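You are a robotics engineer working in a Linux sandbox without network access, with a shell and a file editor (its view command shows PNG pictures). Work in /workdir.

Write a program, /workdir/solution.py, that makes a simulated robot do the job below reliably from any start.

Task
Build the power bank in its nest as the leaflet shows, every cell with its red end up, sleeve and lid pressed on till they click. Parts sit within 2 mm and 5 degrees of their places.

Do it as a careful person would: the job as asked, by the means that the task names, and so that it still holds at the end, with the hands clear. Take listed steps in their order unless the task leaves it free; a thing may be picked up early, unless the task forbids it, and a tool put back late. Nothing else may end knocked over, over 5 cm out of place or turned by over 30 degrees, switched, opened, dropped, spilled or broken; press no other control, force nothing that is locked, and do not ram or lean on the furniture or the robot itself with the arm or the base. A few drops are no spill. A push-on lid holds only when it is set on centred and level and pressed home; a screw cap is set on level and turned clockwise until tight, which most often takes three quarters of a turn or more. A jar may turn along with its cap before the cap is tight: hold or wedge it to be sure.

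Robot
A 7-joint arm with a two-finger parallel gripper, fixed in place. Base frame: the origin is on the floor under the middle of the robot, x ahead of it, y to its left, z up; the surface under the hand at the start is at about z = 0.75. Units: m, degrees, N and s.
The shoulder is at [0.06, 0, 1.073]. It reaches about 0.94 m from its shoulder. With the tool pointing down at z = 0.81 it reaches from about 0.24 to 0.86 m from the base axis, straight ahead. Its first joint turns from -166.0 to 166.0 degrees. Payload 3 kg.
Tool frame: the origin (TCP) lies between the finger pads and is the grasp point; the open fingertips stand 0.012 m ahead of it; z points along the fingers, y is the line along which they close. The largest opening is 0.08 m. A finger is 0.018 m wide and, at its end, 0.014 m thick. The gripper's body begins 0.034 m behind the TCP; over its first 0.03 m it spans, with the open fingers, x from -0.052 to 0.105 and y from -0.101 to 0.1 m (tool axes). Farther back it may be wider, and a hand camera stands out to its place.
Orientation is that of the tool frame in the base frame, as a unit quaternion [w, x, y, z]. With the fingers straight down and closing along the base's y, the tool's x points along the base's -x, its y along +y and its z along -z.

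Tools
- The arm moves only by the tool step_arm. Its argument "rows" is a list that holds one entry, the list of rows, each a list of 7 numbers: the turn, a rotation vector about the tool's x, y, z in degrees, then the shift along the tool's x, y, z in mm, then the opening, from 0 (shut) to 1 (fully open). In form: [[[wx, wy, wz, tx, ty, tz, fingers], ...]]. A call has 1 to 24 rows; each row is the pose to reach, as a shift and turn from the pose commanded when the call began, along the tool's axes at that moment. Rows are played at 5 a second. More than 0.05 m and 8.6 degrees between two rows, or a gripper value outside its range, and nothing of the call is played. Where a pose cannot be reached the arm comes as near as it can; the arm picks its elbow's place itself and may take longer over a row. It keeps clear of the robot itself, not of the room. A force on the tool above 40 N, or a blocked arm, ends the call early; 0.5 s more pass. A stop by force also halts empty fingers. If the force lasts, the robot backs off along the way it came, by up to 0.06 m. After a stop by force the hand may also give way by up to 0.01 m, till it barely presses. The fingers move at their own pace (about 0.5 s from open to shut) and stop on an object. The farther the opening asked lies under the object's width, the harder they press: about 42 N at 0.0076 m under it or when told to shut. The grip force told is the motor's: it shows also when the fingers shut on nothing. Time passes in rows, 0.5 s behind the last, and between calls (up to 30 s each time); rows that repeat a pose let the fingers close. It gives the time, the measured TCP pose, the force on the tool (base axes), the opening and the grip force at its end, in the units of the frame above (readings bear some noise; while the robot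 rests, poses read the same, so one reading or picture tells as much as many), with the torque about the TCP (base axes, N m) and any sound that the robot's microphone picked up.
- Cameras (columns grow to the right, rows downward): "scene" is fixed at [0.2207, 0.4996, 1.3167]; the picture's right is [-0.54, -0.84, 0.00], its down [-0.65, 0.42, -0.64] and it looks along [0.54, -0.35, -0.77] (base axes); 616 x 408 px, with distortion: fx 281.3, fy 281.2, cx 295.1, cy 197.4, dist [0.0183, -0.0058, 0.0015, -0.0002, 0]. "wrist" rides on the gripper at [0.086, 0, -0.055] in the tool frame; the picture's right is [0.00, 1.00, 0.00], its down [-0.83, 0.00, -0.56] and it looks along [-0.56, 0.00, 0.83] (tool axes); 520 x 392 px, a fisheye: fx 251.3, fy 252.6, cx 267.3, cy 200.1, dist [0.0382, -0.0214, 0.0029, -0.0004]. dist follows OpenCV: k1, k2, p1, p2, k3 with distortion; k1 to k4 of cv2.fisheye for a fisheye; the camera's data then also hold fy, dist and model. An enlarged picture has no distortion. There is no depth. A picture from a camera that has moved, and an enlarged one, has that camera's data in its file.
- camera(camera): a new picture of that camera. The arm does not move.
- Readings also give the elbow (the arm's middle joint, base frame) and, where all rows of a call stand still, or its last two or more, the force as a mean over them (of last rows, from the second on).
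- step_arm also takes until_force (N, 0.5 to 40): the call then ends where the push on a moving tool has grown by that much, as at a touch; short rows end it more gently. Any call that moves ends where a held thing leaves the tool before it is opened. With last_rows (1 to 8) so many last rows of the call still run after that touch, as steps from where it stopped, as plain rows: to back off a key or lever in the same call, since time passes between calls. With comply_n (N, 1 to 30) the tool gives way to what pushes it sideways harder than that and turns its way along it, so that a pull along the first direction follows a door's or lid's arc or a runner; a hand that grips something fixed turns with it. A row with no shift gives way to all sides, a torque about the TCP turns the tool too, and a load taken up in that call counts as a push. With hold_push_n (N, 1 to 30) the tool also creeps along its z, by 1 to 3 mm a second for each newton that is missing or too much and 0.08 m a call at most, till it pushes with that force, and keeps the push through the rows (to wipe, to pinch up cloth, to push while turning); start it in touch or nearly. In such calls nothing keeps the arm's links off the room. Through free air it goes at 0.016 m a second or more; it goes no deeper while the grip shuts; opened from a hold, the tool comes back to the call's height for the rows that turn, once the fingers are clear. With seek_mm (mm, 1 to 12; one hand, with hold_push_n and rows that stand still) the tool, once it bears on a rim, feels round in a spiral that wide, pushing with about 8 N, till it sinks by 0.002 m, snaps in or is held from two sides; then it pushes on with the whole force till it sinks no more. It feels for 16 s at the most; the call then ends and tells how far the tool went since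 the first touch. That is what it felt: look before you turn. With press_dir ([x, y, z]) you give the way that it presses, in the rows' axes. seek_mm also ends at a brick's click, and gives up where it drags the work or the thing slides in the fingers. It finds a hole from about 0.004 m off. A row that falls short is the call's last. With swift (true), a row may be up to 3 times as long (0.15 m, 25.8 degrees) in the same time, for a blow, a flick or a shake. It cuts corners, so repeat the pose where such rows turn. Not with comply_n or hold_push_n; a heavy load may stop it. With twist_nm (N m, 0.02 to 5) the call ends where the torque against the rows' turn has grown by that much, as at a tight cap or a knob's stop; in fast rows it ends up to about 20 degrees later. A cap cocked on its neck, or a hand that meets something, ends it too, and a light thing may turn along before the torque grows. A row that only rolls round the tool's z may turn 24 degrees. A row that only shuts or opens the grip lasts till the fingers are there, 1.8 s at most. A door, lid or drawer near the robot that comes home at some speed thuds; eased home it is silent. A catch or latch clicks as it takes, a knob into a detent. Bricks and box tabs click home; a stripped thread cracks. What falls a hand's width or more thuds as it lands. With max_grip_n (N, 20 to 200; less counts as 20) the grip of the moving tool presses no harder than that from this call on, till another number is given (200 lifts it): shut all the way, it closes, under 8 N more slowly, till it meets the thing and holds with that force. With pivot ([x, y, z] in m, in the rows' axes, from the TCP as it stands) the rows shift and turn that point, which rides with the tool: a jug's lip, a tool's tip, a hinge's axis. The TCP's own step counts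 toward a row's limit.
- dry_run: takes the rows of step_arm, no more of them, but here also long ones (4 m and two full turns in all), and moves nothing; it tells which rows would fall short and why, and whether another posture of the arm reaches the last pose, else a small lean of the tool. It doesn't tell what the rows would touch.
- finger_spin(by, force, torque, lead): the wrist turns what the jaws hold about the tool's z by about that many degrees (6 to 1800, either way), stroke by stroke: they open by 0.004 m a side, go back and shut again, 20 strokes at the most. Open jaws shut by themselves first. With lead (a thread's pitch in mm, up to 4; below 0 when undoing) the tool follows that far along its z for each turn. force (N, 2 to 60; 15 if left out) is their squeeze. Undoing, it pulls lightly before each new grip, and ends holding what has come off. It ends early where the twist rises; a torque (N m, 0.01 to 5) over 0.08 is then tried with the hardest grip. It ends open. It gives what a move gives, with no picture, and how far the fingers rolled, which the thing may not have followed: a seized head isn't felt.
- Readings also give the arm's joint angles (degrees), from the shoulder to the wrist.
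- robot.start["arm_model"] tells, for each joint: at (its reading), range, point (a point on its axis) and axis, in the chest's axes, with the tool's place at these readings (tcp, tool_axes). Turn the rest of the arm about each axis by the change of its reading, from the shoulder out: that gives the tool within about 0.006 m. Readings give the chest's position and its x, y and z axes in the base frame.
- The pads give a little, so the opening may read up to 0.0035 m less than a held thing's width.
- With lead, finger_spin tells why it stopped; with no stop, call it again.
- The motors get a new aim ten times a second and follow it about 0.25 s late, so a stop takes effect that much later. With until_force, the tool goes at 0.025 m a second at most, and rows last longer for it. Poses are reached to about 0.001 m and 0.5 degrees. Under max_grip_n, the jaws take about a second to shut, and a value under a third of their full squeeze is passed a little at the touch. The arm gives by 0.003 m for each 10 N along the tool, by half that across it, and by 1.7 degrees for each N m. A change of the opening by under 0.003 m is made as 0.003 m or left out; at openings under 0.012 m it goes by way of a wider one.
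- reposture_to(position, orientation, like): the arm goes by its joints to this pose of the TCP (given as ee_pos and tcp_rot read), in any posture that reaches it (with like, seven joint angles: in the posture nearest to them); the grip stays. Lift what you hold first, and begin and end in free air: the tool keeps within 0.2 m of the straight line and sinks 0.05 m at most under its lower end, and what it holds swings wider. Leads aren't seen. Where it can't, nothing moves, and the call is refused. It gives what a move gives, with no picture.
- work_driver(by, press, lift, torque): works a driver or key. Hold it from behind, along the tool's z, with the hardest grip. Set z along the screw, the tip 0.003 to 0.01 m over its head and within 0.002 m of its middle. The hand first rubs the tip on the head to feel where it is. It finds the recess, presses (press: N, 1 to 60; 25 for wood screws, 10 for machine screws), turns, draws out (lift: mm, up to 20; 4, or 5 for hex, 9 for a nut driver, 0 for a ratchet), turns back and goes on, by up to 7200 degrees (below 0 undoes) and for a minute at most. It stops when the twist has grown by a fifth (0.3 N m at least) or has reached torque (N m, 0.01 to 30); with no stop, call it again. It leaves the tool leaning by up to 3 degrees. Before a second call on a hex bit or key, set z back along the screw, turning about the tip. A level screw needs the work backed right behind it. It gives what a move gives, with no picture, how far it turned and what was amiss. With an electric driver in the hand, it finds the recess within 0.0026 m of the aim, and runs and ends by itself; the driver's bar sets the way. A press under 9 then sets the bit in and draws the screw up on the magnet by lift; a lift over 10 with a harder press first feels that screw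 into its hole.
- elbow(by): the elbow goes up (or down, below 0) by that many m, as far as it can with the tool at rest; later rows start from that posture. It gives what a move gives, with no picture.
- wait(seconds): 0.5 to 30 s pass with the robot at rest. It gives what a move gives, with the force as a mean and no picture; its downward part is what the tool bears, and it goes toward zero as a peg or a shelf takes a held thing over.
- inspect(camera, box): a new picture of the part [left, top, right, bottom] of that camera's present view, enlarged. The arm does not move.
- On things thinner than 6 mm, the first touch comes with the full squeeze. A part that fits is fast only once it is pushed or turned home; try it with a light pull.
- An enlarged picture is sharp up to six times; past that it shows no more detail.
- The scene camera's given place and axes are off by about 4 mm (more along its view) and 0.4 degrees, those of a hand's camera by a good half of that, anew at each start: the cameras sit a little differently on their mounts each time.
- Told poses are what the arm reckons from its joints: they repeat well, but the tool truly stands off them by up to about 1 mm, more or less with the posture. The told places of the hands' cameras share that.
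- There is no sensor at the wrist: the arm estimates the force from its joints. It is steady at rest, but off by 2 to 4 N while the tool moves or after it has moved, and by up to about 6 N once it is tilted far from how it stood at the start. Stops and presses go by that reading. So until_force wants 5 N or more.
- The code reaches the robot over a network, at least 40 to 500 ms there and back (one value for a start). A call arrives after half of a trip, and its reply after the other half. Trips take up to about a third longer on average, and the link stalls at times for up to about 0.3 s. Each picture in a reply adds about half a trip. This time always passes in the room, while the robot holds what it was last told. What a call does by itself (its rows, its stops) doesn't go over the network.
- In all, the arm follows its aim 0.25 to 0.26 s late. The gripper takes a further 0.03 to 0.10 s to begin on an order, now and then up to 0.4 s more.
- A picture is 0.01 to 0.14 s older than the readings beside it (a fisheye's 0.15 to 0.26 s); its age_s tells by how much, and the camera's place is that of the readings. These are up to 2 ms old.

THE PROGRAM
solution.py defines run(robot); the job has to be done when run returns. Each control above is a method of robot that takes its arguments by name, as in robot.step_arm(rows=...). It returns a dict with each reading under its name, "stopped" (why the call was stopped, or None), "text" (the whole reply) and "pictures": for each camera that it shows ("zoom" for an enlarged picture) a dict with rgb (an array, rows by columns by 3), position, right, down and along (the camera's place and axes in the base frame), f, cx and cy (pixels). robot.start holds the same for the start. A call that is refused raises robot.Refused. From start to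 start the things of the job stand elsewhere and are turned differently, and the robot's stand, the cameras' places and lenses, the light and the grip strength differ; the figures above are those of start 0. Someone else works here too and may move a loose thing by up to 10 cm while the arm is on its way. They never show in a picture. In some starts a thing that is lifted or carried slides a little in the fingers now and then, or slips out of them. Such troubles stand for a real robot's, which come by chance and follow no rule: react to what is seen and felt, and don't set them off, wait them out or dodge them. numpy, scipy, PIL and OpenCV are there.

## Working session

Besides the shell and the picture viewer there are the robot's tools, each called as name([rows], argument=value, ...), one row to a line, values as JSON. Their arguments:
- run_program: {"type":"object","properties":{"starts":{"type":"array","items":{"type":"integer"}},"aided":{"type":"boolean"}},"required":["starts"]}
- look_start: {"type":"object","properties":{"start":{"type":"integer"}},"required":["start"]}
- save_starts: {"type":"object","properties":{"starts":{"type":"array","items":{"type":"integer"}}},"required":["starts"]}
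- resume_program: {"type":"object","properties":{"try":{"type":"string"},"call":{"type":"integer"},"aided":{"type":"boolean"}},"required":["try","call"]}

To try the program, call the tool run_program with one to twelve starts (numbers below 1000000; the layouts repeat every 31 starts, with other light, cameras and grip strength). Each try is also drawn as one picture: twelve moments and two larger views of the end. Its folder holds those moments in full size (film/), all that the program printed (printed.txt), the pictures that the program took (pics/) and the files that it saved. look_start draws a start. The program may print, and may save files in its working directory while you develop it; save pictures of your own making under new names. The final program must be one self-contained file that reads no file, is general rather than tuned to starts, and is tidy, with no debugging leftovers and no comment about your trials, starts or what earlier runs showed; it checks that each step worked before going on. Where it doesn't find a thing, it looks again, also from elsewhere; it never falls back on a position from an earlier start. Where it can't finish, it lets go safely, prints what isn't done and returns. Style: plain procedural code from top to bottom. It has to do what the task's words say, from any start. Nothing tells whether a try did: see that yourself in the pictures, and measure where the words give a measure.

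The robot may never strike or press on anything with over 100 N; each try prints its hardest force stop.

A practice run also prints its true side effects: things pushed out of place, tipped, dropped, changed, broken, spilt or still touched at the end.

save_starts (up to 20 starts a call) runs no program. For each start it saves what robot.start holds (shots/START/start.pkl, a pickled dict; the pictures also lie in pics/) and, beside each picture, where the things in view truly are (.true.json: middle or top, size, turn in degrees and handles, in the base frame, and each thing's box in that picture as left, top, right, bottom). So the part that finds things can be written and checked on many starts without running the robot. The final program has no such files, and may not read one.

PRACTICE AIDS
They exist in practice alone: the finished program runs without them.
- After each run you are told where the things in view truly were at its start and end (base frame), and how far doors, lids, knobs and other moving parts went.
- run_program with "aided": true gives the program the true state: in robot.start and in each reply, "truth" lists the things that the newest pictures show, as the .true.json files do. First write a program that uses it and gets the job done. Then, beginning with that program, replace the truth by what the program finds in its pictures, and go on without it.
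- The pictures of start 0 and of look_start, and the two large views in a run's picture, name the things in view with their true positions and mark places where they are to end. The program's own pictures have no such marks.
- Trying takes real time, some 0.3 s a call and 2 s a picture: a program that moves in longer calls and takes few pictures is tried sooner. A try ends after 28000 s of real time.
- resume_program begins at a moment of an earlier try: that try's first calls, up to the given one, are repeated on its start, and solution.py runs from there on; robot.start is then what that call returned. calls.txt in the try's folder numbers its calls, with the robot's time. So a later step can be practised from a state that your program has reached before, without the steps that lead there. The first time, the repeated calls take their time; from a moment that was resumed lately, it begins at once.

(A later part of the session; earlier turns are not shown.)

```bash
cd /workdir; cat src/70_handle.py src/80_job.py
```

```text
# ---------------------------------------------------------------- taking and putting

def in_the_way(job, view, without=None):
    """The boxes of all parts but one, for working out what a picture can't show."""
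    boxes = [box for part in job.built + job.loose if part is not without for box in boxes_of(part.name, part.pose)]
    return boxes + (boxes_of(job.held.name, view.tool @ job.held.pose) if job.held else [])


def measure(job, part, spread):
    """Looks at a loose part and fits it anew, or raises Trouble if it isn't there."""
    view = look(job, corners_of(part.name, part.pose, 12 * MM))
    view = seen_past(view, in_the_way(job, view, part))
    pose, support = fit_part([view], part.name, part.pose, spread)
    note(part.name, pose, support, part.pose)  # DEV
    if support < 0.6 or (part.name == "cell" and not red_end_matches(view, pose)):
        lose(job, part)
        raise Trouble(f"the {part.name} is not where it was")
    part.pose = pose


def measure_held(job):
    """Finds how the held part sits between the fingers. Tells whether it could be made out."""
    held = job.held
    view = look(job, corners_of(held.name, job.tool @ held.pose, 10 * MM))
    view.boxes += [box for part in job.built + job.loose for box in boxes_of(part.name, part.pose)]
    spreads = [0.8, 0.5, 0.8, 0.4, 0.7, 0.5], [3, 0.7, 3, 0.6, 4, 0.7], [10, 1, 10, 1.5, 16, 1.5]
    pose, support = likeliest_fit([view], held.name, view.tool @ held.expected, spreads, view.tool @ shift(z=6 * MM))
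    note("held " + held.name, inverse(view.tool) @ pose, support, held.pose)  # DEV
    if support > 0.5:
        held.pose = inverse(view.tool) @ pose
        if displacement(held.name, held.pose, held.expected) > 1.2 * MM:
            held.expected = held.pose
    return support > 0.5


def displacement(name, a, b):
    """How far a part's corners move at the most from one pose to another."""
    return np.linalg.norm(corners_of(name, a, 0) - corners_of(name, b, 0), axis=1).max()


def pick(job, part, grasp):
    """Goes to a part, measures it from near by, takes it and lifts it clear."""
    tool = part.pose @ grasp.pose
    set_fingers(job, grasp.opening)
    travel(job, backed(tool, 55 * MM), [tool, raised(tool, 30 * MM)])
    for spread in ([10, 10, 0.5, 0, 0, 8], [2, 2, 0.5, 0, 0, 2]):
        before = part.pose
        measure(job, part, spread)
        tool = part.pose @ grasp.pose
        move(job, backed(tool, 28 * MM), 12 * MM, rest=1)
        if displacement(part.name, before, part.pose) < 3 * MM:
            break
    move_exactly(job, backed(tool, 24 * MM), 0.9 * MM)
    lose(job, part)
    if move(job, job.aim @ shift(z=24 * MM), 2.5 * MM, guard=7, rest=1) and distance(job.tool, tool) > 2 * MM:
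        move(job, backed(job.aim, 30 * MM), 10 * MM)
        raise Trouble(f"the fingers met something on the way to the {part.name}")
    move_exactly(job, tool, 0.7 * MM)
    if grasp.feels:
        move(job, raised(job.aim, -5 * MM), 0.6 * MM, guard=5)
    set_fingers(job, 0)
    if abs(job.opening - grasp.width + MM) > 2.5 * MM:
        set_fingers(job, grasp.opening)
        move(job, backed(job.aim, 30 * MM), 10 * MM)
        raise Trouble(f"the {part.name} was not gripped")
    pose = inverse(job.tool) @ part.pose
    job.held = SimpleNamespace(name=part.name, pose=pose, expected=pose, width=job.opening, origin=part.pose)
    move(job, raised(job.aim, 30 * MM), 6 * MM)


def let_go(job, place):
    """Opens the fingers a little and draws them back. Gives the part, which is loose again."""
    part, width = part_of(job.held.name, canonical(job.held.name, place)), job.held.width
    job.held = None
    job.loose.append(part)
    set_fingers(job, width + 6 * MM)
    away = withdrawn(job.aim)
    move(job, backed(job.aim, 20 * MM), 5 * MM)
    move(job, away, 15 * MM)
    return part


def tool_for(job, place):
    return place @ inverse(job.held.pose)


def put_down(job, place, anyhow=False):
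    """Sets the held part on the bench or in the rack and gives it as a loose part."""
    name = job.held.name
    travel(job, raised(tool_for(job, place), 30 * MM), [tool_for(job, place), withdrawn(tool_for(job, place))])
    if not measure_held(job) and not anyhow:
        raise Trouble(f"the {name} can't be made out in the hand")
    move_exactly(job, raised(tool_for(job, place), 22 * MM), 0.9 * MM)
    if not move(job, raised(job.aim, -18 * MM), 3 * MM, guard=7):
        move(job, raised(job.aim, -7 * MM), 0.8 * MM, guard=5)
    elif not anyhow:
        move(job, raised(job.aim, 30 * MM), 10 * MM)
        raise Trouble(f"something lies where the {name} was to be put")
    return let_go(job, place)


def carry_out(job, plan):
    """Takes a part and puts it down elsewhere."""
    pick(job, plan.part, plan.grasp)
    put_down(job, plan.place).moves = plan.part.moves + 1


def drag(job, part):
    """Draws a part that can't be taken where it lies into the open."""
    tools = drag_for(job, part)
    if tools is None:
        return
    start, end = tools
    set_fingers(job, 0)
    travel(job, raised(start, 40 * MM), tools)
    move(job, raised(start, 8 * MM), 8 * MM, guard=7)
    touched = move(job, raised(start, -12 * MM), 1.5 * MM, guard=5)
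    move(job, shift(*(end - start)[:3, 3]) @ job.aim, 3 * MM, may_stop=True, push=7 if touched else None)
    move(job, raised(job.aim, 40 * MM), 10 * MM)
    part.pose = shift(*(end - start)[:3, 3]) @ part.pose


def lay_aside(job):
    """Puts the held part back where it was taken from, or else on a free place."""
    held = job.held
    part = part_of(held.name, held.origin)
    grasp, boxes = grasp_of(inverse(held.pose), held.width, 0), obstacles(job)
    places = [(0, held.origin)] if distance(held.origin, job.nest) > 0.1 else []
    if held.name == "cell":
        places += free_slots(job, part)
    else:
        places += free_places(job, part, attitude_of(held.origin), [(way, 1) for way in range(0, 360, 45)], 0.63)
    place, _ = cheapest([(cost, (cost, pose)) for cost, pose in places],
                        lambda place: place[0] + place_cost(job, place[1], grasp, boxes))
    if not place:
        raise Trouble(f"there is no place to lay the {held.name} aside")
    put_down(job, place[1], anyhow=True)


# ---------------------------------------------------------------- work at the nest

def look_at_nest(job):
    """A picture of the nest and of all that is in or over it."""
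    parts = [part_of("nest", job.nest)] + job.built + [part for part in job.loose if part is job.unsettled]
    if job.held:
        parts.append(part_of(job.held.name, job.tool @ job.held.pose))
    points = np.concatenate([corners_of(part.name, part.pose, 3 * MM) for part in parts])
    points = points[in_picture(job.lens, project(camera_now(job), points))]
    return look(job, points if len(points) else None)


def arm_error(job, views):
    """The motion from where the nest is to where it seems to be in the arm's present posture."""
    views = [seen_past(view, in_the_way(job, view)) for view in views]
    motion, support = fit_parts(views, [part_of("nest", job.nest)], [1.3, 1.3, 1.3, 0, 0, 0.3])
    note("arm error", motion @ job.nest, support, job.nest)  # DEV
    return motion if support > 0.6 and distance(motion @ job.nest, job.nest) < 2.5 * MM else np.eye(4)


def release_height(job, seat):
    """How far above its seat the held part has to be let go for the fingers to stay clear."""
    boxes = obstacles(job)
    for height in np.arange(0, 30, 0.25) * MM:
        tool = raised(tool_for(job, seat), height)
        if all(gap_to(apply(tool, finger_points(job.held.width + spare)), boxes).min() > 0.7 * MM
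               for spare in (0, 3 * MM, 6 * MM)):
            break
    return height


def lower(job, mouth, seat, entry):
    """Lowers the held part through the mouth, a pose over its seat, as far as the fingers can go with it.
    Tells whether it got there."""
    height = release_height(job, seat)
    start, end = max(entry, height) + 2 * MM, height or -1.5 * MM
    move_exactly(job, raised(tool_for(job, mouth), start))
    touched = move(job, raised(job.aim, max(end - start, -12 * MM)), 1.2 * MM, guard=7, rest=1)
    if not touched and end - start < -12 * MM:
        touched = move(job, raised(seat @ inverse(mouth) @ job.aim, end - start + 12 * MM), 2 * MM, guard=7, rest=1)
    for _ in range(2):
        left = (job.tool @ job.held.pose)[2, 3] - seat[2, 3] - height
        print(f"lower {job.held.name} release {height*1e3:.1f} left {left*1e3:.1f} touched {touched}", job.reply["contact_force"], (inverse(seat) @ job.tool @ job.held.pose)[:2, 3] * 1e3)  # DEV
        if left < 2.2 * MM:
            return True
        if touched:
            break
        touched = move(job, raised(job.aim, -2.5 * MM), 0.8 * MM, guard=5, rest=1)
    return False


def insert(job, mouth, seat, entry, clear):
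    """Brings the held part from a clear height over its seat down onto it; it begins to enter at the entry's
    height. Where it lands on a rim, it is lifted, measured anew and tried a little to the side."""
    error = None
    for dx, dy in ((0, 0), (0, 0), (1, 0), (-1, 0), (0, 1), (0, -1), (1, 1), (-1, -1), (1, -1), (-1, 1)):
        if not measure_held(job):
            raise Trouble(f"the {job.held.name} can't be made out in the hand")
        move(job, raised(tool_for(job, mouth), clear), 8 * MM)
        if not move(job, raised(tool_for(job, mouth), entry + 7 * MM), 5 * MM, guard=9):
            if error is None or dx == dy == 0:
                error = arm_error(job, [look_at_nest(job)])
            aside = shift(1.3 * MM * dx, 1.3 * MM * dy)
            if lower(job, error @ mouth @ aside, error @ seat @ aside, entry):
                return
        move(job, raised(tool_for(job, mouth), clear), 8 * MM)
    raise Trouble(f"the {job.held.name} does not go in")


def find_in_nest(job, part):
    """Looks at a part in the nest from where the hand is and, but for a cell, also from straight above.
    Tells whether it is there."""
    views = [look_at_nest(job)]
    across = shift(*0.7 * (part.pose - camera_now(job).pose)[:2, 3], 15 * MM)
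    if part.name != "cell" and go_if_able(job, across @ job.aim):
        views.append(look_at_nest(job))
    error = arm_error(job, views)
    views = [seen_past(view, in_the_way(job, view, part) + boxes_of("nest", job.nest)) for view in views]
    spreads = [1, 1, 0.6, 0.7, 0.7, 1], [3, 3, 4, 4, 4, 4], [9, 9, 12, 11, 11, 11]
    pose, support = likeliest_fit(views, part.name, error @ part.pose, spreads)
    note("seated " + part.name, inverse(error) @ pose, support, part.pose)  # DEV
    if support < 0.55 or (part.name == "cell" and not red_end_matches(views[0], pose)):
        return False
    part.pose = inverse(error) @ pose
    return True


def sits_right(part, seat):
    off = inverse(seat) @ part.pose
    slack, tilt = (2.5 * MM, 4.5) if part.name == "cell" else (1.6 * MM, 1.8)
    return np.abs(off[:2, 3]).max() < slack and abs(off[2, 3]) < 2.2 * MM and angle_between(off[:3, 2], UP) < tilt


def touch_top(job, part, seat):
    """Sets the fingertips lightly on a part's top."""
    top = apply(part.pose, [0, 0, height_of(part.name)])
    level = shift(*top + 12 * MM * UP) @ turn("z", heading(part.pose[:3, 0]))
    over = min((level @ turn("z", flip) @ DOWN for flip in (0, 180)),
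               key=lambda pose: angle_between(pose[:3, 0], job.tool[:3, 0]))
    set_fingers(job, 34 * MM if part.name in SNAP_FITS else 0)
    travel(job, raised(over, 28 * MM), [over])
    move(job, raised(over, 7 * MM), 7 * MM)
    if not move(job, raised(over, seat[2, 3] - part.pose[2, 3] - 11 * MM), 1 * MM, guard=6):
        raise Trouble(f"the {part.name} was not felt")


def nudge(job, part, seat):
    """Slides a part that hangs on a rim over its seat with the fingertips, and pushes it down."""
    touch_top(job, part, seat)
    if part.name != "cell":
        middle, way = part.pose[:3, 3], heading(seat[:3, 0]) - heading(part.pose[:3, 0])
        move(job, raised(job.aim, -2 * MM), rest=1)
        move(job, shift(*seat[:2, 3], middle[2]) @ turn("z", way) @ shift(*-middle) @ job.aim, 0.7 * MM, rest=1)
    move(job, raised(job.aim, seat[2, 3] - part.pose[2, 3] - 4 * MM), 0.8 * MM, guard=6)
    move(job, raised(job.tool, 50 * MM), 10 * MM)
    set_fingers(job, 60 * MM)
    part.pose = seat


def press_home(job, part):
    """Presses on a part's top with the fingertips, harder and harder, till it clicks or the arm stops."""
    touch_top(job, part, part.pose)
    touching = job.tool
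    for _ in range(16):
        print("press", round((job.tool[2, 3] - touching[2, 3]) * 1e3, 1), job.reply["contact_force"])  # DEV
        if job.clicks or move(job, raised(job.aim, -2.2 * MM), rest=1, may_stop=True):
            break
    move(job, raised(touching, 45 * MM), 6 * MM)


# ---------------------------------------------------------------- the job

BENCH_HEIGHT = 0.75
STEPS = ["plate", "spacer"] + ["cell"] * 6 + ["cap", "board", "sleeve", "lid"]
# Per part, in mm over the bench: its underside when it is set on, and when it begins to enter.
LEVELS = {"plate": (9, 18), "spacer": (10.9, 18), "cell": (10.9, 30.9), "cap": (68, 75.9), "board": (78.1, 80.2),
          "sleeve": (19, 80.2), "lid": (85.5, 94.6)}
CARRIERS = {"cell": "spacer", "cap": "spacer", "board": "cap"}
SNAP_FITS = ("sleeve", "lid")


def built(job, name):
    return [part for part in job.built if part.name == name]


def seat_of(job, name, like=np.eye(4)):
    """Where the next part belongs, going by the part that takes it; turned as near to a pose as it may be."""
    pose = built(job, CARRIERS[name])[0].pose if name in CARRIERS else job.nest
    way = heading(pose[:3, 0]) + (0 if pose[:3, 0] @ like[:3, 0] > 0 else 180)
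    if name == "cell":
        holes = [pose @ shift(x * MM, y * MM) for x, y in HOLES]
        free = [hole for hole in holes if all(distance(hole, cell.pose) > 10 * MM for cell in built(job, "cell"))]
        under = [hole for hole in free if np.linalg.norm((hole - like)[:2, 3]) < 11 * MM]
        pose, way = (under + free)[0], heading(like[:3, 0])
    return shift(*pose[:2, 3], job.bench[2, 3] + LEVELS[name][0] * MM) @ turn("z", way)


def seat_choices(job, name):
    seat = raised(seat_of(job, name), {"cell": 14 * MM, "plate": 12 * MM}.get(name, 0))
    return [(0, seat @ turn("z", way)) for way in range(0, 360, 20 if name == "cell" else 180)]


def fetch_far_parts(job):
    """Brings the far parts nearer while the stack in the nest is too low to bar the way to them."""
    later = SimpleNamespace(**{**vars(job), "built": list(job.built), "loose": list(job.loose)})
    for name in STEPS[len(job.built):]:
        part = next((part for part in later.loose if part.name == name), None)
        if part and name not in ("plate", "spacer", "cell") and not part.moves:
            plan = plan_for(later, part, seat_choices(later, name))
            far = np.linalg.norm((middle_of(part) - job.shoulder)[:2]) > 0.78
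            plan = (not plan or (far and not plan.seats)) and handier_move(job, part)
            if plan:
                print("early", name, round(plan.cost, 1))  # DEV
                carry_out(job, plan)
        later.loose = [other for other in later.loose if other is not part]
        later.built.append(part_of(name, seat_of(later, name)))


def fetch(job, name):
    """Gets a part into the hand so that it can be seated, first putting it handier if need be.
    Gives the seat, turned as suits the grasp."""
    for _ in range(6):
        parts = sorted((part for part in job.loose if part.name == name),
                       key=lambda part: (-part.moves, apply(inverse(job.bench), middle_of(part))[1]))
        if not parts:
            raise Trouble(f"no {name} is to be seen")
        plan = next_move(job, parts, seat_choices(job, name))
        if not plan:
            drag(job, parts[0])
            lose(job, parts[0])
            raise Trouble(f"the {name} could not be taken where it lay")
        print("move", plan.part.name, plan.seats, round(plan.cost, 1), round(plan.grasp.cost, 1), round(plan.grasp.width * 1e3), (inverse(job.bench) @ plan.place)[:3, 3])  # DEV
        if plan.seats:
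            pick(job, plan.part, plan.grasp)
            return seat_of(job, name, plan.place)
        carry_out(job, plan)
    raise Trouble(f"the {name} could not be put handy")


def turn_upright(job, tool, onward):
    """Turns the held cell upright early on its way to the nest, where it can be done low over the bench."""
    for height in (0.03, 0.05, 0.07):
        early = shift(*0.7 * (job.aim - tool)[:2, 3], height) @ tool
        if hand_fits(job, early, 0, obstacles(job), 15 * MM) and len(postures(job, [early, *onward])[0]):
            travel(job, early, onward)
            return


def set_in_place(job, name):
    """Fetches a part, brings it onto its seat and lets it go there."""
    seat = mouth = fetch(job, name)
    if name == "sleeve":
        mouth = shift(*(built(job, "cap")[0].pose - seat)[:2, 3]) @ seat
    entry = (LEVELS[name][1] - LEVELS[name][0]) * MM
    top = max(corners_of(part.name, part.pose, 0)[:, 2].max() for part in [part_of("nest", job.nest)] + job.built)
    tool, clear = tool_for(job, mouth), top - seat[2, 3] + 12 * MM
    onward = [raised(tool, clear), raised(tool, min(entry, 14 * MM) if name == "cell" else entry)]
    if name == "cell":
        turn_upright(job, tool, onward)
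    travel(job, onward[0], [onward[1], withdrawn(onward[1])])
    job.clicks = 0
    insert(job, mouth, seat, entry, clear)
    job.unsettled = let_go(job, seat)


def settle(job):
    """Makes sure that the part that was let go in the nest sits right, and presses a snap fit home.
    A part that can't be put right where it is counts as loose again."""
    part = job.unsettled
    for nudges in range(3):
        seat = seat_of(job, part.name, part.pose)
        if part.name in SNAP_FITS and job.clicks:
            break
        if not find_in_nest(job, part):
            lose(job, part)
            raise Trouble(f"the {part.name} is not to be seen in the nest")
        if sits_right(part, seat):
            break
        if nudges == 2 or distance(part.pose, seat) > 20 * MM:
            print("TROUBLE (take out)", part.name)  # DEV
            job.unsettled, part.moves = None, 9
            return
        print("TROUBLE (nudge)", part.name)  # DEV
        nudge(job, part, seat)
    if part.name in SNAP_FITS:
        part.pose = seat
        for _ in range(3):
            if not job.clicks:
                press_home(job, part)
        if not job.clicks:
            job.unclicked.append(part.name)
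    job.loose = [other for other in job.loose if other is not part]
    job.built.append(part)
    job.unsettled, job.clicks = None, 0


def get_free(job):
    """Lays down what the hand holds and takes the hand up."""
    job.aim, job.unsettled = job.tool, None
    if job.held:
        lay_aside(job)
    move(job, raised(job.aim, max(0, job.bench[2, 3] + 0.24 - job.aim[2, 3])), 15 * MM)


def find_missing(job, views, attempt):
    """Searches for the parts whose places aren't known. One that lies on its seat is left to be settled there."""
    for name in missing(job):
        part = search(job, views, name, attempt)
        if part:
            part.moves = int(name == "cell")
            job.loose.append(part)
            print("found", name, middle_of(part), part.pose[:3, 2]); compare(job)  # DEV
            if name == STEPS[len(job.built)] and is_upright(part.pose):
                if distance(part.pose, seat_of(job, name, part.pose)) < 20 * MM:
                    job.unsettled = part


def take_stock(job, attempt):
    """Checks that the loose parts still lie where they did, and searches for those that don't."""
    views = overview(job, attempt)
    for part in job.loose:
        if weighed(views, part.name, part.pose, [3, 3, 1, 0, 0, 3]).score < 0.4:
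            print("gone", part.name)  # DEV
            lose(job, part)
    find_missing(job, views, attempt)


def prepare(job):
    """Finds the nest and the parts, and learns how the camera sits on the hand. Which way round the sleeve
    lies shows only from near by."""
    views = find_nest(job)
    survey(job, views)
    calibrate(job)
    job.ready = True
    for sleeve in [part for part in job.loose if part.name == "sleeve"]:
        lose(job, sleeve)
    find_missing(job, views, 0)


def new_job(robot):
    job = SimpleNamespace(robot=robot, ready=False, held=None, unsettled=None, loose=[], built=[], unclicked=[],
                          last_seen={}, clicks=0, mounts=[], correction=np.eye(4), fingers=FULL_OPENING)
    take_reading(job, robot.start)
    job.aim = job.tool
    job.arm, job.chest = robot.start["arm_model"], np.array(robot.start["chest position"])
    job.shoulder = job.chest + job.arm["point"][0]
    job.lens = view_of(robot.start["pictures"]["wrist"])
    job.mount = inverse(job.tool) @ job.lens.told
    job.bench = job.nest = shift(z=BENCH_HEIGHT)
    return job


def build_next(job):
    """Carries out the next step of the leaflet."""
    count = len(job.built)
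    for _ in range(3):
        checkpoint(job, STEPS[count])  # DEV
        if not job.unsettled:
            if count == 0:
                fetch_far_parts(job)
            set_in_place(job, STEPS[count])
        settle(job)
        if len(job.built) > count:
            return
    raise Trouble(f"the {STEPS[count]} won't sit right")


def leave(job):
    """Leaves the hand empty, open and clear of the work."""
    try:
        get_free(job)
    except (Trouble, job.robot.Refused) as trouble:
        print(f"Trouble: {trouble}.")
    if job.held:
        job.held = None
        move(job, raised(job.tool, job.bench[2, 3] - job.tool[2, 3]), 4 * MM, guard=6, may_stop=True)
        set_fingers(job, job.opening + 10 * MM)
        move(job, raised(job.aim, 0.1), 15 * MM, may_stop=True)


def run(robot):
    job = new_job(robot)
    if RESUME: vars(job).update(pickle.loads(RESUME))  # DEV
    failures = 0
    while len(job.built) < len(STEPS) and failures < 7:
        try:
            if failures:
                get_free(job)
            if not job.ready:
                prepare(job)
            elif failures:
                take_stock(job, failures - 1)
            build_next(job)
            failures = 0
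        except (Trouble, robot.Refused) as trouble:
            print(f"Trouble: {trouble}.")
            failures += 1
            checkpoint(job, "trouble")  # DEV
    leave(job)
    missing = STEPS[len(job.built):] + [f"the click of the {name}" for name in job.unclicked]
    print("Not done: " + ", ".join(missing) + "." if missing else "Done: the power bank is built.")
```

```bash
cd /workdir; ls runs/012_start96 | head -20; ls runs/012_start96 | wc -l; grep -n "" runs/012_start96/log.txt | awk -F: '$1>330' | cut -c1-200 | head -220
```

```text
c0130.1.pkl
c0172.3.pkl
c0198.6.pkl
c0248.6.pkl
c0293.1.pkl
c0369.1.pkl
c0410.6.pkl
c0496.6.pkl
c0523.5.pkl
c0563.7.pkl
c0591.5.pkl
c0632.4.pkl
c0702.7.pkl
c0744.0.pkl
c0769.6.pkl
c0810.1.pkl
c0824.2.pkl
c0866.9.pkl
c0923.5.pkl
c1060.6.pkl
246
331:===== cell 1099.1
332:move cell True 0.4 0 18 [-0.011  0.     0.025]
333:  view 109 t=1107.7
334:  fit cell [0.5428, 0.3747, 0.7631] d [ 0.5 -0.2 -0. ] [ 0.  0. -0.] s 0.85
335:  view 110 t=1130.5
336:  fit held cell [0.0423, -0.0, 0.0514] d [-0.2  0.1 -0.3] [-0.  0.  0.] s 0.96
337:  view 111 t=1137.4
338:  fit held cell [0.0425, -0.0, 0.0504] d [ 0.2  0.  -0.9] [-0.   0.3 -0. ] s 1.00
339:  view 112 t=1144.3
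340:  fit held cell [0.0424, -0.0, 0.0505] d [-0.1 -0.   0. ] [ 0. -0. -0.] s 0.96
341:  view 113 t=1151.3
342:  fit held cell [0.0423, -0.0, 0.0505] d [-0.1 -0.   0. ] [ 0. -0. -0.] s 0.96
343:  view 114 t=1158.3
344:  fit held cell [0.0423, -0.0, 0.0505] d [-0.  0.  0.] [-0. -0.  0.] s 0.92
345:  view 115 t=1165.2
346:  fit held cell [0.0412, 0.0, 0.0514] d [-1.   0.   0.8] [-0.  -0.9  0. ] s 0.96
347:  view 116 t=1172.3
348:  fit held cell [0.0404, -0.0, 0.0519] d [-0.8 -0.   0.6] [ 0.  -0.7 -0. ] s 0.96
349:  view 117 t=1179.3
350:  fit held cell [0.0413, 0.0, 0.0514] d [ 0.9  0.  -0.6] [-0.   0.7  0. ] s 0.92
351:  view 118 t=1186.3
352:  fit held cell [0.0401, 0.0, 0.0521] d [-1.1  0.   0.8] [-0.  -0.9  0. ] s 0.96
353:  view 119 t=1193.2
354:  fit held cell [0.0396, 0.0001, 0.0526] d [-0.6  0.1  0.5] [-0.  -0.6  0. ] s 1.00
355:Trouble: the cell does not go in.
356:===== trouble 1198.9
357:  view 120 t=1205.3
358:  fit held cell [0.0384, 0.0001, 0.0535] d [-1.2 -0.1  0.9] [-0.  -0.9  0. ] s 1.00
359:  view 121 t=1227.4
360:  view 122 t=1232.2
361:  view 123 t=1236.5
362:===== cell 1236.5
363:move cell True 0.4 0 18 [-0.011  0.     0.025]
364:  view 124 t=1244.6
365:  fit cell [0.5435, 0.3746, 0.7631] d [ 0.7 -0.1 -0. ] [0.  0.  0.1] s 0.87
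366:  view 125 t=1267.6
367:  fit held cell [0.0422, -0.0, 0.0512] d [-0.   0.1 -0.2] [-0.  0.  0.] s 0.96
368:  view 126 t=1274.5
369:  fit held cell [0.042, 0.0, 0.0513] d [-0.2  0.1  0.1] [-0.  -0.1  0. ] s 0.96
370:  view 127 t=1281.5
371:  fit held cell [0.0423, 0.0001, 0.0504] d [ 0.2  0.1 -0.9] [-0.   0.3  0. ] s 1.00
372:  view 128 t=1288.4
373:  fit held cell [0.042, 0.0001, 0.0506] d [-0.3  0.   0.2] [-0.  -0.2  0. ] s 1.00
374:  view 129 t=1295.2
375:  fit held cell [0.0418, 0.0001, 0.051] d [-0.2 -0.   0.4] [ 0.  -0.1 -0. ] s 0.96
376:  view 130 t=1302.3
377:  fit held cell [0.0418, 0.0002, 0.0509] d [-0.1  0.1 -0. ] [-0. -0.  0.] s 0.92
378:  view 131 t=1309.4
379:  fit held cell [0.0411, 0.0003, 0.0513] d [-0.7  0.1  0.3] [-0.  -0.5  0. ] s 0.96
380:  view 132 t=1316.4
381:  fit held cell [0.0411, 0.0003, 0.0513] d [-0.  0.  0.] [-0. -0.  0.] s 0.96
382:  view 133 t=1323.3
383:  fit held cell [0.041, 0.0003, 0.0513] d [-0.1  0.   0.1] [-0. -0.  0.] s 0.92
384:  view 134 t=1330.3
385:  fit held cell [0.041, 0.0003, 0.0513] d [-0.  0.  0.] [-0. -0.  0.] s 0.92
386:Trouble: the cell does not go in.
387:===== trouble 1335.9
388:  view 135 t=1342.2
389:  fit held cell [0.041, 0.0002, 0.0514] d [ 0.1 -0.1  0.1] [ 0. -0. -0.] s 0.92
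390:  view 136 t=1364.8
391:  view 137 t=1369.4
392:  view 138 t=1373.8
393:===== cell 1373.8
394:move cell True 0.4 0 18 [-0.011  0.     0.025]
395:  view 139 t=1381.9
396:  fit cell [0.5439, 0.375, 0.7631] d [ 0.4  0.4 -0.1] [0. 0. 0.] s 0.95
397:  view 140 t=1404.7
398:  fit held cell [0.0426, -0.0002, 0.0512] d [-0.2  0.2 -0.2] [-0. -0.  0.] s 0.96
399:  view 141 t=1411.7
400:  fit held cell [0.0426, -0.0, 0.0504] d [ 0.1  0.2 -0.8] [-0.   0.2  0. ] s 1.00
401:  view 142 t=1418.7
402:  fit held cell [0.0423, 0.0001, 0.0506] d [-0.3  0.1  0.2] [-0.  -0.2  0. ] s 1.00
403:  view 143 t=1425.6
404:  fit held cell [0.0423, 0.0001, 0.0506] d [-0.  0.  0.] [-0. -0.  0.] s 1.00
405:  view 144 t=1432.5
406:  fit held cell [0.0423, 0.0001, 0.0507] d [-0.  0.  0.] [-0. -0.  0.] s 1.00
407:  view 145 t=1439.5
408:  fit held cell [0.0419, 0.0002, 0.051] d [-0.4  0.1  0.3] [-0.  -0.3  0. ] s 1.00
409:  view 146 t=1446.4
410:  fit held cell [0.0418, 0.0003, 0.051] d [-0.1  0.1  0. ] [-0. -0.  0.] s 0.96
411:  view 147 t=1453.4
412:  fit held cell [0.0417, 0.0003, 0.0511] d [-0.1 -0.   0. ] [ 0. -0. -0.] s 0.94
413:  view 148 t=1460.4
414:  fit held cell [0.0417, 0.0002, 0.0511] d [-0. -0.  0.] [ 0. -0. -0.] s 0.92
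415:  view 149 t=1467.3
416:  fit held cell [0.0417, 0.0003, 0.0511] d [-0.  0.  0.] [-0. -0.  0.] s 0.92
417:Trouble: the cell does not go in.
418:===== trouble 1473.0
419:  view 150 t=1479.3
420:  fit held cell [0.0407, 0.0002, 0.052] d [-1.  -0.   0.9] [-0. -1.  0.] s 0.96
421:  view 151 t=1501.8
422:  view 152 t=1506.5
423:  view 153 t=1510.9
424:===== cell 1510.9
425:move cell True 0.4 0 18 [-0.011  0.     0.025]
426:  view 154 t=1518.9
427:  fit cell [0.5448, 0.3748, 0.763] d [ 0.9 -0.2 -0. ] [ 0.  0. -0.] s 0.97
428:  view 155 t=1542.0
429:  fit held cell [0.0426, -0.0001, 0.0512] d [-0.2  0.1 -0.3] [-0.  0.  0.] s 0.96
430:  view 156 t=1549.0
431:  fit held cell [0.0424, 0.0001, 0.0506] d [-0.1  0.2 -0.7] [-0.   0.1  0. ] s 1.00
432:  view 157 t=1555.8
433:  fit held cell [0.0422, 0.0002, 0.0507] d [-0.3  0.   0.2] [-0.  -0.1  0. ] s 1.00
434:  view 158 t=1562.7
435:  fit held cell [0.0419, 0.0003, 0.051] d [-0.3  0.1  0.2] [-0.  -0.2  0. ] s 0.96
436:  view 159 t=1569.7
437:  fit held cell [0.0419, 0.0002, 0.0509] d [-0. -0. -0.] [ 0.  0. -0.] s 1.00
438:  view 160 t=1576.7
439:  fit held cell [0.0417, 0.0003, 0.0511] d [-0.2  0.   0.2] [-0.  -0.2  0. ] s 0.96
440:  view 161 t=1583.7
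441:  fit held cell [0.0416, 0.0003, 0.0511] d [-0.1  0.   0. ] [-0. -0.  0.] s 0.92
442:  view 162 t=1590.7
443:  fit held cell [0.0416, 0.0003, 0.0512] d [-0.  0.  0.] [-0. -0.  0.] s 0.96
444:  view 163 t=1597.5
445:  fit held cell [0.0415, 0.0003, 0.0512] d [-0.1  0.   0. ] [-0. -0.  0.] s 0.92
446:  view 164 t=1604.5
447:  fit held cell [0.0416, 0.0003, 0.0512] d [ 0.1 -0.  -0. ] [ 0.  0. -0.] s 0.98
448:Trouble: the cell does not go in.
449:===== trouble 1610.1
450:  view 165 t=1616.5
451:  fit held cell [0.0416, 0.0002, 0.0513] d [-0.  -0.1  0.1] [ 0. -0. -0.] s 0.96
452:  view 166 t=1638.8
453:  view 167 t=1643.5
454:  view 168 t=1647.8
455:===== cell 1647.8
456:move cell True 0.4 0 18 [-0.011  0.     0.025]
457:  view 169 t=1655.6
458:  fit cell [0.5453, 0.3749, 0.763] d [ 0.5  0.1 -0. ] [-0.   0.   0.2] s 0.90
459:  view 170 t=1678.5
460:  fit held cell [0.0427, 0.0006, 0.0497] d [ 0.1  0.2 -1.6] [-0.1  0.6  0.1] s 1.00
461:  view 171 t=1685.5
462:  fit held cell [0.0427, 0.0006, 0.0497] d [-0.1  0.  -0. ] [-0. -0.  0.] s 1.00
463:  view 172 t=1692.4
464:  fit held cell [0.0427, 0.0006, 0.0497] d [-0. -0.  0.] [ 0. -0. -0.] s 0.96
465:  view 173 t=1699.7
466:  fit held cell [0.0426, 0.0006, 0.0497] d [-0. -0. -0.] [ 0. -0. -0.] s 0.96
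467:  view 174 t=1706.6
468:  fit held cell [0.0421, 0.0006, 0.0501] d [-0.5  0.1  0.4] [-0.  -0.4  0. ] s 1.00
469:  view 175 t=1713.6
470:  fit held cell [0.0425, 0.0006, 0.0498] d [ 0.4 -0.  -0.3] [ 0.   0.3 -0. ] s 0.92
471:  view 176 t=1720.5
472:  fit held cell [0.0421, 0.0006, 0.0502] d [-0.4 -0.   0.4] [-0.  -0.4  0. ] s 1.00
473:  view 177 t=1727.5
474:  fit held cell [0.0425, 0.0005, 0.0498] d [ 0.4 -0.  -0.4] [ 0.   0.4 -0. ] s 0.92
475:  view 178 t=1734.4
476:  fit held cell [0.0426, 0.0005, 0.0498] d [ 0.1 -0.  -0. ] [ 0.  0. -0.] s 0.92
477:  view 179 t=1741.4
478:  fit held cell [0.042, 0.0005, 0.0503] d [-0.7 -0.   0.5] [-0.  -0.5  0. ] s 0.96
479:Trouble: the cell does not go in.
480:===== trouble 1747.0
481:  view 180 t=1753.4
482:  fit held cell [0.0413, 0.0004, 0.0508] d [-0.6 -0.1  0.6] [ 0.  -0.5 -0. ] s 0.96
483:  view 181 t=1776.3
484:  view 182 t=1780.9
485:  view 183 t=1785.3
486:===== cell 1785.3
487:move cell True 0.4 0 18 [-0.011  0.     0.025]
488:  view 184 t=1793.4
489:  fit cell [0.5463, 0.3749, 0.7629] d [ 1.  -0.  -0.1] [ 0.   0.  -0.1] s 0.97
490:  view 185 t=1816.0
491:  fit held cell [0.0421, 0.0006, 0.0507] d [ 0.   0.1 -0.3] [-0.   0.1  0. ] s 1.00
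492:  view 186 t=1823.0
493:  fit held cell [0.0422, 0.0006, 0.0507] d [ 0.  0. -0.] [-0.  0.  0.] s 1.00
494:  view 187 t=1830.2
495:  fit held cell [0.0422, 0.0006, 0.0507] d [ 0. -0. -0.] [ 0.  0. -0.] s 1.00
496:  view 188 t=1837.2
497:  fit held cell [0.042, 0.0006, 0.0507] d [-0.1  0.   0. ] [-0. -0.  0.] s 1.00
498:  view 189 t=1844.2
499:  fit held cell [0.042, 0.0006, 0.0507] d [-0. -0.  0.] [ 0. -0. -0.] s 1.00
500:  view 190 t=1851.3
501:  fit held cell [0.042, 0.0006, 0.0507] d [-0. -0.  0.] [ 0. -0. -0.] s 1.00
502:  view 191 t=1858.2
503:  fit held cell [0.042, 0.0006, 0.0507] d [-0. -0.  0.] [ 0. -0. -0.] s 1.00
504:  view 192 t=1865.2
505:  fit held cell [0.0419, 0.0006, 0.0507] d [-0.  0. -0.] [-0. -0.  0.] s 0.96
506:  view 193 t=1872.2
507:  fit held cell [0.0416, 0.0007, 0.0509] d [-0.3  0.1  0.1] [-0.  -0.2  0. ] s 1.00
508:  view 194 t=1879.3
509:  fit held cell [0.042, 0.0007, 0.0508] d [ 0.4 -0.  -0.1] [ 0.   0.2 -0. ] s 0.88
510:Trouble: the cell does not go in.
511:===== trouble 1885.0
512:  view 195 t=1891.5
513:  fit held cell [0.0395, 0.0007, 0.0526] d [-2.5  0.   1.8] [-0.  -1.9  0. ] s 1.00
514:Not done: cell, cell, cell, cell, cap, board, sleeve, lid.
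```

```bash
cd /workdir; cat dev/ed.py dev/lib.py dev/views.py dev/build.sh dev/resume.py; cat dev/mock.py
```

```text
def sub(f,a,b,count=1):
    f='/workdir/src/'+f;s=open(f).read();assert a in s,(f,a[:60]);open(f,'w').write(s.replace(a,b,count))
def cut(f,start,end,new):
    f='/workdir/src/'+f;s=open(f).read();i=s.index(start);j=s.index(end,i) if end else len(s);open(f,'w').write(s[:i]+new+s[j:])
import glob,pickle,sys,os
import numpy as np,cv2
np.set_printoptions(precision=2,suppress=True,linewidth=200)
for _f in sorted(glob.glob('/workdir/src/*.py')): exec(compile(open(_f).read(),_f,'exec'))
del print
sys.path.insert(0,'/workdir/dev')
from mont import mont
def draw(view,items,up=1):
    im=np.clip(255*(view.image[...,::-1]/255.)**0.8,0,255).astype(np.uint8).copy()
    if up!=1: im=cv2.resize(im,None,fx=up,fy=up,interpolation=cv2.INTER_CUBIC)
    for name,pose in items:
        p=edge_profiles(view,name,pose,pose,0.001)
        if p is None: continue
        for u in project(view,p.points)[:,[1,3]].reshape(-1,2): cv2.circle(im,tuple(int(v) for v in ((u+.5)*up-.5)*16),10,(0,255,255),-1,cv2.LINE_AA,4)
    return im
def load(f):
    d=pickle.load(open(f,'rb'));d['pic']['rgb']=cv2.imdecode(d['pic']['rgb'],1)[...,::-1];st=SimpleNamespace(**d['state'])
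    v=view_of(d['pic'],st.correction);v.tool=v.told@inverse(st.mount);v.boxes=hand_boxes(v.tool,st.opening);st.truth=d['truth'];st.clock=d['clock']
    return v,st
# views.py RUN cols size n n RUN2 n...  -> pics/a.png with the model state *before* the fit drawn if n ends with +
from lib import *
run=glob.glob(f'/workdir/runs/{sys.argv[1]}*')[0];ims=[]
for a in sys.argv[4:]:
    if '_' in a: run=glob.glob(f'/workdir/runs/{a}*')[0];continue
    v,st=load(f"{run}/v{int(a.rstrip('+')):03d}.pkl")
    items=[(p.name,p.pose) for p in st.loose+st.built]+([(st.held.name,v.tool@st.held.pose)] if st.held else [])
    im=draw(v,items if a.endswith('+') else []);cv2.putText(im,a,(5,20),0,.7,(0,255,0),2);ims.append(im)
mont(ims,'/workdir/pics/a.png',int(sys.argv[2]),int(sys.argv[3]))
#!/bin/bash
# build.sh [final]: concatenates src into solution.py; final strips the "# DEV" lines
cd /workdir
if [ "$1" = final ]; then cat src/*.py | grep -v '# DEV$' > solution.py; else cat src/*.py > solution.py; fi
python3 -m py_compile solution.py && wc -l solution.py
# resume.py RUN clock : embeds the checkpoint in solution.py and prints the call number
import sys,glob,zlib,subprocess
run=glob.glob(f'/workdir/runs/{sys.argv[1]}*')[0];t=float(sys.argv[2])
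subprocess.run(['/workdir/dev/build.sh'])
blob=zlib.compress(open(f'{run}/c{t:06.1f}.pkl','rb').read())
s=open('/workdir/solution.py').read().replace('RESUME = None',f'import zlib; RESUME = zlib.decompress({blob!r})')
open('/workdir/solution.py','w').write(s)
print(run,[l.strip() for l in open(run+'/calls.txt') if l[0].isdigit() and abs(float(l.split()[1])-t)<0.06])
# kinematics-only run of the planner on the saved layouts
import sys,os,time,json
os.environ['OMP_NUM_THREADS']='1';os.environ['OPENBLAS_NUM_THREADS']='1'
import glob,pickle,numpy as np
from kin import layout
G={}
for f in sorted(glob.glob('/workdir/src/*.py')):
    exec(compile(''.join(l if not l.rstrip().endswith('# DEV') else '\n' for l in open(f)),f,'exec'),G)
globals().update({k:v for k,v in G.items() if not k.startswith('__')})
def truth_pose(t):
    n = {'battery cell': 'cell'}.get(t['name'], t['name'].split()[-1])
    P = shift(*t['centre']) @ turn('z', t['yaw'])
    if t['tilt'] > 45: P = P @ turn('x', 90)
    return part_of(n, P @ shift(z=-t['size'][2] / 2))
def setup(s,seed=0):
    st=pickle.load(open(f'/workdir/shots/{s}/start.pkl','rb'));L=layout(s);rng=np.random.default_rng(s+100*seed)
    job=new_job(SimpleNamespace(start=st));job.log=[];job.hi=0;job.want=0
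    job.bench=shift(*L['nest'][:2],.75)@turn('z',L['yaw']);job.nest=job.bench@turn('z',90)
    job.loose=[truth_pose(L[n]) for n in ('spacer','cap','board','sleeve','lid')]+[part_of('plate',job.nest@shift(.165,.025,.011))]
    job.loose+=[part_of('cell',job.bench@shift(x,y,.013)@turn('z',rng.choice([90,-90]))@turn('x',90)@shift(z=-.0325)) for x,y in RACK_SLOTS]
    return job
def m_move(job,goal,*a,**k):
    way=vector_of(inverse(job.aim)@goal)
    for t in np.linspace(0,1,4)[1:]:
        q,ok=solve_joints(job,job.aim@step_of(way*t),job.joints[None],14);job.joints=q[0]
    if not ok[0]: job.log.append('SHORT')
    job.aim=job.tool=goal
    if job.held: job.hi=max(job.hi,apply(job.tool@job.held.pose,points_of(job.held.name))[:,2].min()-.75)
    return False
def m_swing(job,goal,joints): job.aim=job.tool=goal;job.joints=joints;m_move(job,goal)
def m_fingers(job,o): job.fingers=o;job.opening=o if o>0 else job.want
op=G['pick']
def m_pick(job,part,grasp):
    job.want=grasp.width-MM;job.hi=0;job.log.append(f"{part.name[:3]}{'' if grasp.cost<1 else '~%.0f'%grasp.cost}");op(job,part,grasp)
def m_insert(job,mouth,seat,entry,clear):
    h=release_height(job,seat);m_move(job,raised(tool_for(job,seat),entry+.007));m_move(job,raised(tool_for(job,seat),h));job.log[-1]+=f'>{h*1e3:.0f}^{job.hi*100:.0f}'
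def m_press(job,part):
    G['move']=lambda *a,**k:m_move(*a,**k) or 'guard' in k
    touch_top(job,part,part.pose);G['move']=m_move;m_move(job,raised(job.aim,.056));job.clicks=1
def m_find(job,part):
    across = shift(*0.7 * (part.pose - camera_now(job).pose)[:2, 3], 15 * MM)
    if part.name != "cell" and not go_if_able(job, across @ job.aim): job.log.append('1view')
    return True
nop=lambda *a,**k:True
G.update(move=m_move,move_exactly=m_move,swing=m_swing,set_fingers=m_fingers,pick=m_pick,insert=m_insert,look=nop,measure=nop,measure_held=nop,look_at_nest=nop,find_in_nest=m_find,press_home=m_press)
if __name__=='__main__':
  for s in map(int,sys.argv[1:]):
    job=setup(s);t=time.time()
    try:
        for n in STEPS: build_next(job)
        leave(job)
    except Trouble as e: job.log.append(f'FAIL {n}: {e}')
    print(s,f'{time.time()-t:.0f}s',' '.join(job.log),flush=True)
```

```bash
cd /workdir; grep -n "" runs/012_start96/log.txt | awk -F: '$1>215 && $1<=331' | cut -c1-220
```

```text
216:  view 67 t=656.1
217:  fit held cell [-0.033, 0.0001, -0.0013] d [ 0.  -0.2 -0.1] [-0.  1.  0.] s 0.93
218:move cell True 0.4 0 18 [0.011 0.022 0.025]
219:  view 68 t=675.9
220:  fit cell [0.5419, 0.3745, 0.7632] d [-0. -0. -0.] [ 0.  -0.   0.2] s 0.95
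221:TROUBLE (stress) cell [ 9. 24. 88.] z [ 0. -0.  1.] 698.0
222:Trouble: the cell slipped out of the fingers (emulated).
223:===== trouble 702.7
224:  view 69 t=714.3
225:  view 70 t=718.8
226:  view 71 t=723.2
227:leads cell [([0.674, 0.358, 0.815], 0.5), ([0.677, 0.356, 0.794], 0.4)]
228:  view 72 t=729.8
229:  view 73 t=735.6
230:  view 74 t=744.0
231:   guess [0.677 0.357 0.812] z [-0.001  0.001  1.   ] s 0.55 0.48 True
232:   guess [0.677 0.357 0.793] z [-0.001 -0.003  1.   ] s 0.81 0.81 True
233:   guess [0.677 0.357 0.785] z [-0.01  -0.009  1.   ] s 0.71 0.71 True
234:   guess [0.677 0.357 0.785] z [ 0.011  0.008 -1.   ] s 0.77 0.77 True
235:   guess [0.672 0.354 0.788] z [-0.28  -0.081  0.956] s 0.43 0.43 True
236:   guess [0.67  0.354 0.788] z [ 0.31   0.151 -0.939] s 0.60 0.60 True
237:   guess [0.671 0.354 0.795] z [-0.335 -0.104  0.937] s 0.45 0.45 True
238:   guess [0.673 0.355 0.794] z [ 0.349  0.112 -0.93 ] s 0.45 0.45 True
239:found cell [0.677 0.357 0.793] [ 0.001  0.003 -1.   ]
240:errors  cel 2/-1 cel 2/-0 cel 1/-1 cel 4/-0 lid 8/-1 boa 2/0 cap 4/0 sle 1/-0 cel 2/-35
241:===== cell 744.0
242:Trouble: the cell could not be taken where it lay.
243:===== trouble 769.6
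244:  view 75 t=778.9
245:  view 76 t=783.6
246:  view 77 t=788.0
247:leads cell [([0.737, 0.357, 0.783], 0.5), ([0.677, 0.356, 0.794], 0.4)]
248:  view 78 t=795.0
249:  view 79 t=801.5
250:  view 80 t=810.1
251:   guess [0.731 0.358 0.781] z [ 0.149  0.087 -0.985] s 0.16 0.04 True
252:   guess [0.682 0.353 0.788] z [0.943 0.087 0.321] s 0.37 0.37 True
253:   guess [0.687 0.352 0.793] z [-0.939 -0.219 -0.266] s 0.50 0.43 True
254:   guess [0.68  0.359 0.791] z [-0.983  0.004 -0.186] s 0.48 0.48 True
255:   guess [0.68  0.359 0.791] z [ 0.982 -0.005  0.187] s 0.49 0.49 True
256:   guess [0.686 0.354 0.784] z [0.858 0.13  0.498] s 0.46 0.46 True
257:   guess [0.686 0.354 0.784] z [-0.858 -0.132 -0.496] s 0.56 0.56 True
258:found cell [0.686 0.354 0.784] [0.858 0.132 0.496]
259:errors  cel 2/-1 cel 2/-0 cel 1/-1 cel 4/-0 lid 8/-1 boa 2/0 cap 4/0 sle 1/-0 cel 10/81
260:===== cell 810.1
261:move cell False 8.9 5.4 18 [-0.124  0.074  0.013]
262:  view 81 t=824.2
263:  fit cell [0.6592, 0.3542, 0.7682] d [ 1.2  4.4 -0. ] [-0.   0.  -6.3] s 0.44
264:Trouble: the cell is not where it was.
265:===== trouble 824.2
266:  view 82 t=837.0
267:  view 83 t=841.8
268:  view 84 t=846.2
269:leads cell [([0.686, 0.354, 0.784], 0.5), ([0.677, 0.356, 0.794], 0.4)]
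270:  view 85 t=852.4
271:  view 86 t=858.1
272:  view 87 t=866.9
273:   guess [0.694 0.357 0.788] z [ 0.782 -0.     0.624] s 0.84 0.81 True
274:   guess [0.675 0.355 0.794] z [ 0.004 -0.01   1.   ] s 0.30 0.23 True
275:   guess [0.689 0.357 0.784] z [ 0.787 -0.002  0.617] s 0.74 0.74 True
276:   guess [0.689 0.357 0.784] z [-0.786  0.    -0.619] s 0.81 0.81 True
277:   guess [0.695 0.357 0.788] z [-0.767 -0.001 -0.642] s 0.92 0.92 True
278:   guess [0.695 0.357 0.788] z [0.767 0.002 0.641] s 0.89 0.89 True
279:   guess [0.695 0.357 0.788] z [0.766 0.003 0.643] s 0.89 0.88 True
280:   guess [0.695 0.357 0.788] z [-0.767 -0.003 -0.642] s 0.91 0.91 True
281:found cell [0.695 0.357 0.788] [0.767 0.001 0.642]
282:errors  cel 2/-1 cel 2/-0 cel 1/-1 cel 4/-0 lid 8/-1 boa 2/0 cap 4/0 sle 1/-0 cel 1/72
283:===== cell 866.9
284:move cell True 0.3 0 18 [0.011 0.022 0.025]
285:  view 88 t=874.9
286:  fit cell [0.6699, 0.3567, 0.767] d [ 0.1  0.2 -0. ] [-0.   0.   0.1] s 0.82
287:  view 89 t=898.1
288:  fit held cell [0.0422, 0.0001, 0.0513] d [-0.2  0.1 -0.3] [-0. -0.  0.] s 1.00
289:  view 90 t=904.1
290:  fit arm error [0.6655, 0.3338, 0.7504] d [ 0.1 -0.5  0.2] [ 0.  0. -0.] s 0.79
291:lower cell release 0.0 left -0.6 touched False [-1.8, 0.5, 7.4] [ 0.204 -0.256]
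292:  view 91 t=923.5
293:  fit arm error [0.6653, 0.3336, 0.75] d [-0.1 -0.7 -0.2] [ 0.   0.  -0.1] s 0.78
294:  fit seated cell [0.6765, 0.3562, 0.7612] d [-0.4 -0.3  0.1] [0. 0. 0.] s 0.85
295:===== cell 923.5
296:move cell False 5.5 0.0 65 [-0.124  0.04   0.013]
297:  view 92 t=932.8
298:  fit cell [0.4928, 0.4429, 0.7632] d [-0.3 -2.3  0. ] [-0.   0.   0.2] s 0.94
299:  view 93 t=950.4
300:  fit held cell [0.0003, 0.0327, 0.0053] d [-0.2 -0.  -0.4] [ 0.1  0.  -0.1] s 0.96
301:move cell True 0.4 0 18 [-0.011  0.     0.025]
302:  view 94 t=969.5
303:  fit cell [0.5423, 0.3749, 0.7631] d [ 0.3  0.3 -0.1] [-0.  -0.   0.4] s 0.95
304:  view 95 t=992.1
305:  fit held cell [0.0426, 0.0002, 0.0511] d [-0.4  0.2 -0.3] [-0. -0.  0.] s 0.96
306:  view 96 t=999.1
307:  fit held cell [0.0423, 0.0001, 0.0504] d [-0.3 -0.1 -0.7] [ 0. -0. -0.] s 0.96
308:  view 97 t=1006.1
309:  fit held cell [0.042, -0.0001, 0.0505] d [-0.2 -0.1  0.1] [ 0.  -0.1 -0.1] s 0.96
310:  view 98 t=1013.1
311:  fit held cell [0.0407, -0.0002, 0.0513] d [-1.4 -0.1  0.9] [ 0. -1. -0.] s 0.98
312:  view 99 t=1020.1
313:  fit held cell [0.0405, -0.0003, 0.0514] d [-0.2 -0.1  0.1] [ 0.  -0.1 -0. ] s 0.96
314:  view 100 t=1027.0
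315:  fit held cell [0.0405, -0.0002, 0.0514] d [ 0.  0. -0.] [-0.  0.  0.] s 0.92
316:  view 101 t=1034.1
317:  fit held cell [0.0399, -0.0002, 0.0519] d [-0.6  0.   0.5] [-0.  -0.5  0. ] s 0.96
318:  view 102 t=1041.1
319:  fit held cell [0.0406, -0.0002, 0.0514] d [ 0.7 -0.  -0.5] [ 0.   0.6 -0. ] s 0.92
320:  view 103 t=1048.0
321:  fit held cell [0.039, -0.0002, 0.0525] d [-1.7 -0.   1.1] [ 0.  -1.2 -0. ] s 0.96
322:  view 104 t=1054.9
323:  fit held cell [0.0389, -0.0002, 0.0526] d [-0.1  0.   0.1] [-0. -0.  0.] s 0.94
324:Trouble: the cell does not go in.
325:===== trouble 1060.6
326:  view 105 t=1067.1
327:  fit held cell [0.0375, -0.0002, 0.0536] d [-1.4 -0.   1.1] [-0.  -1.2  0. ] s 1.00
328:  view 106 t=1090.1
329:  view 107 t=1094.8
330:  view 108 t=1099.1
331:===== cell 1099.1
```

```bash
cd /workdir/dev; python3 views.py 012_start96 4 400 72 73 74 78 79 80 88 91+ 94 95+ 96+ 106
```

```text
(no output)
```

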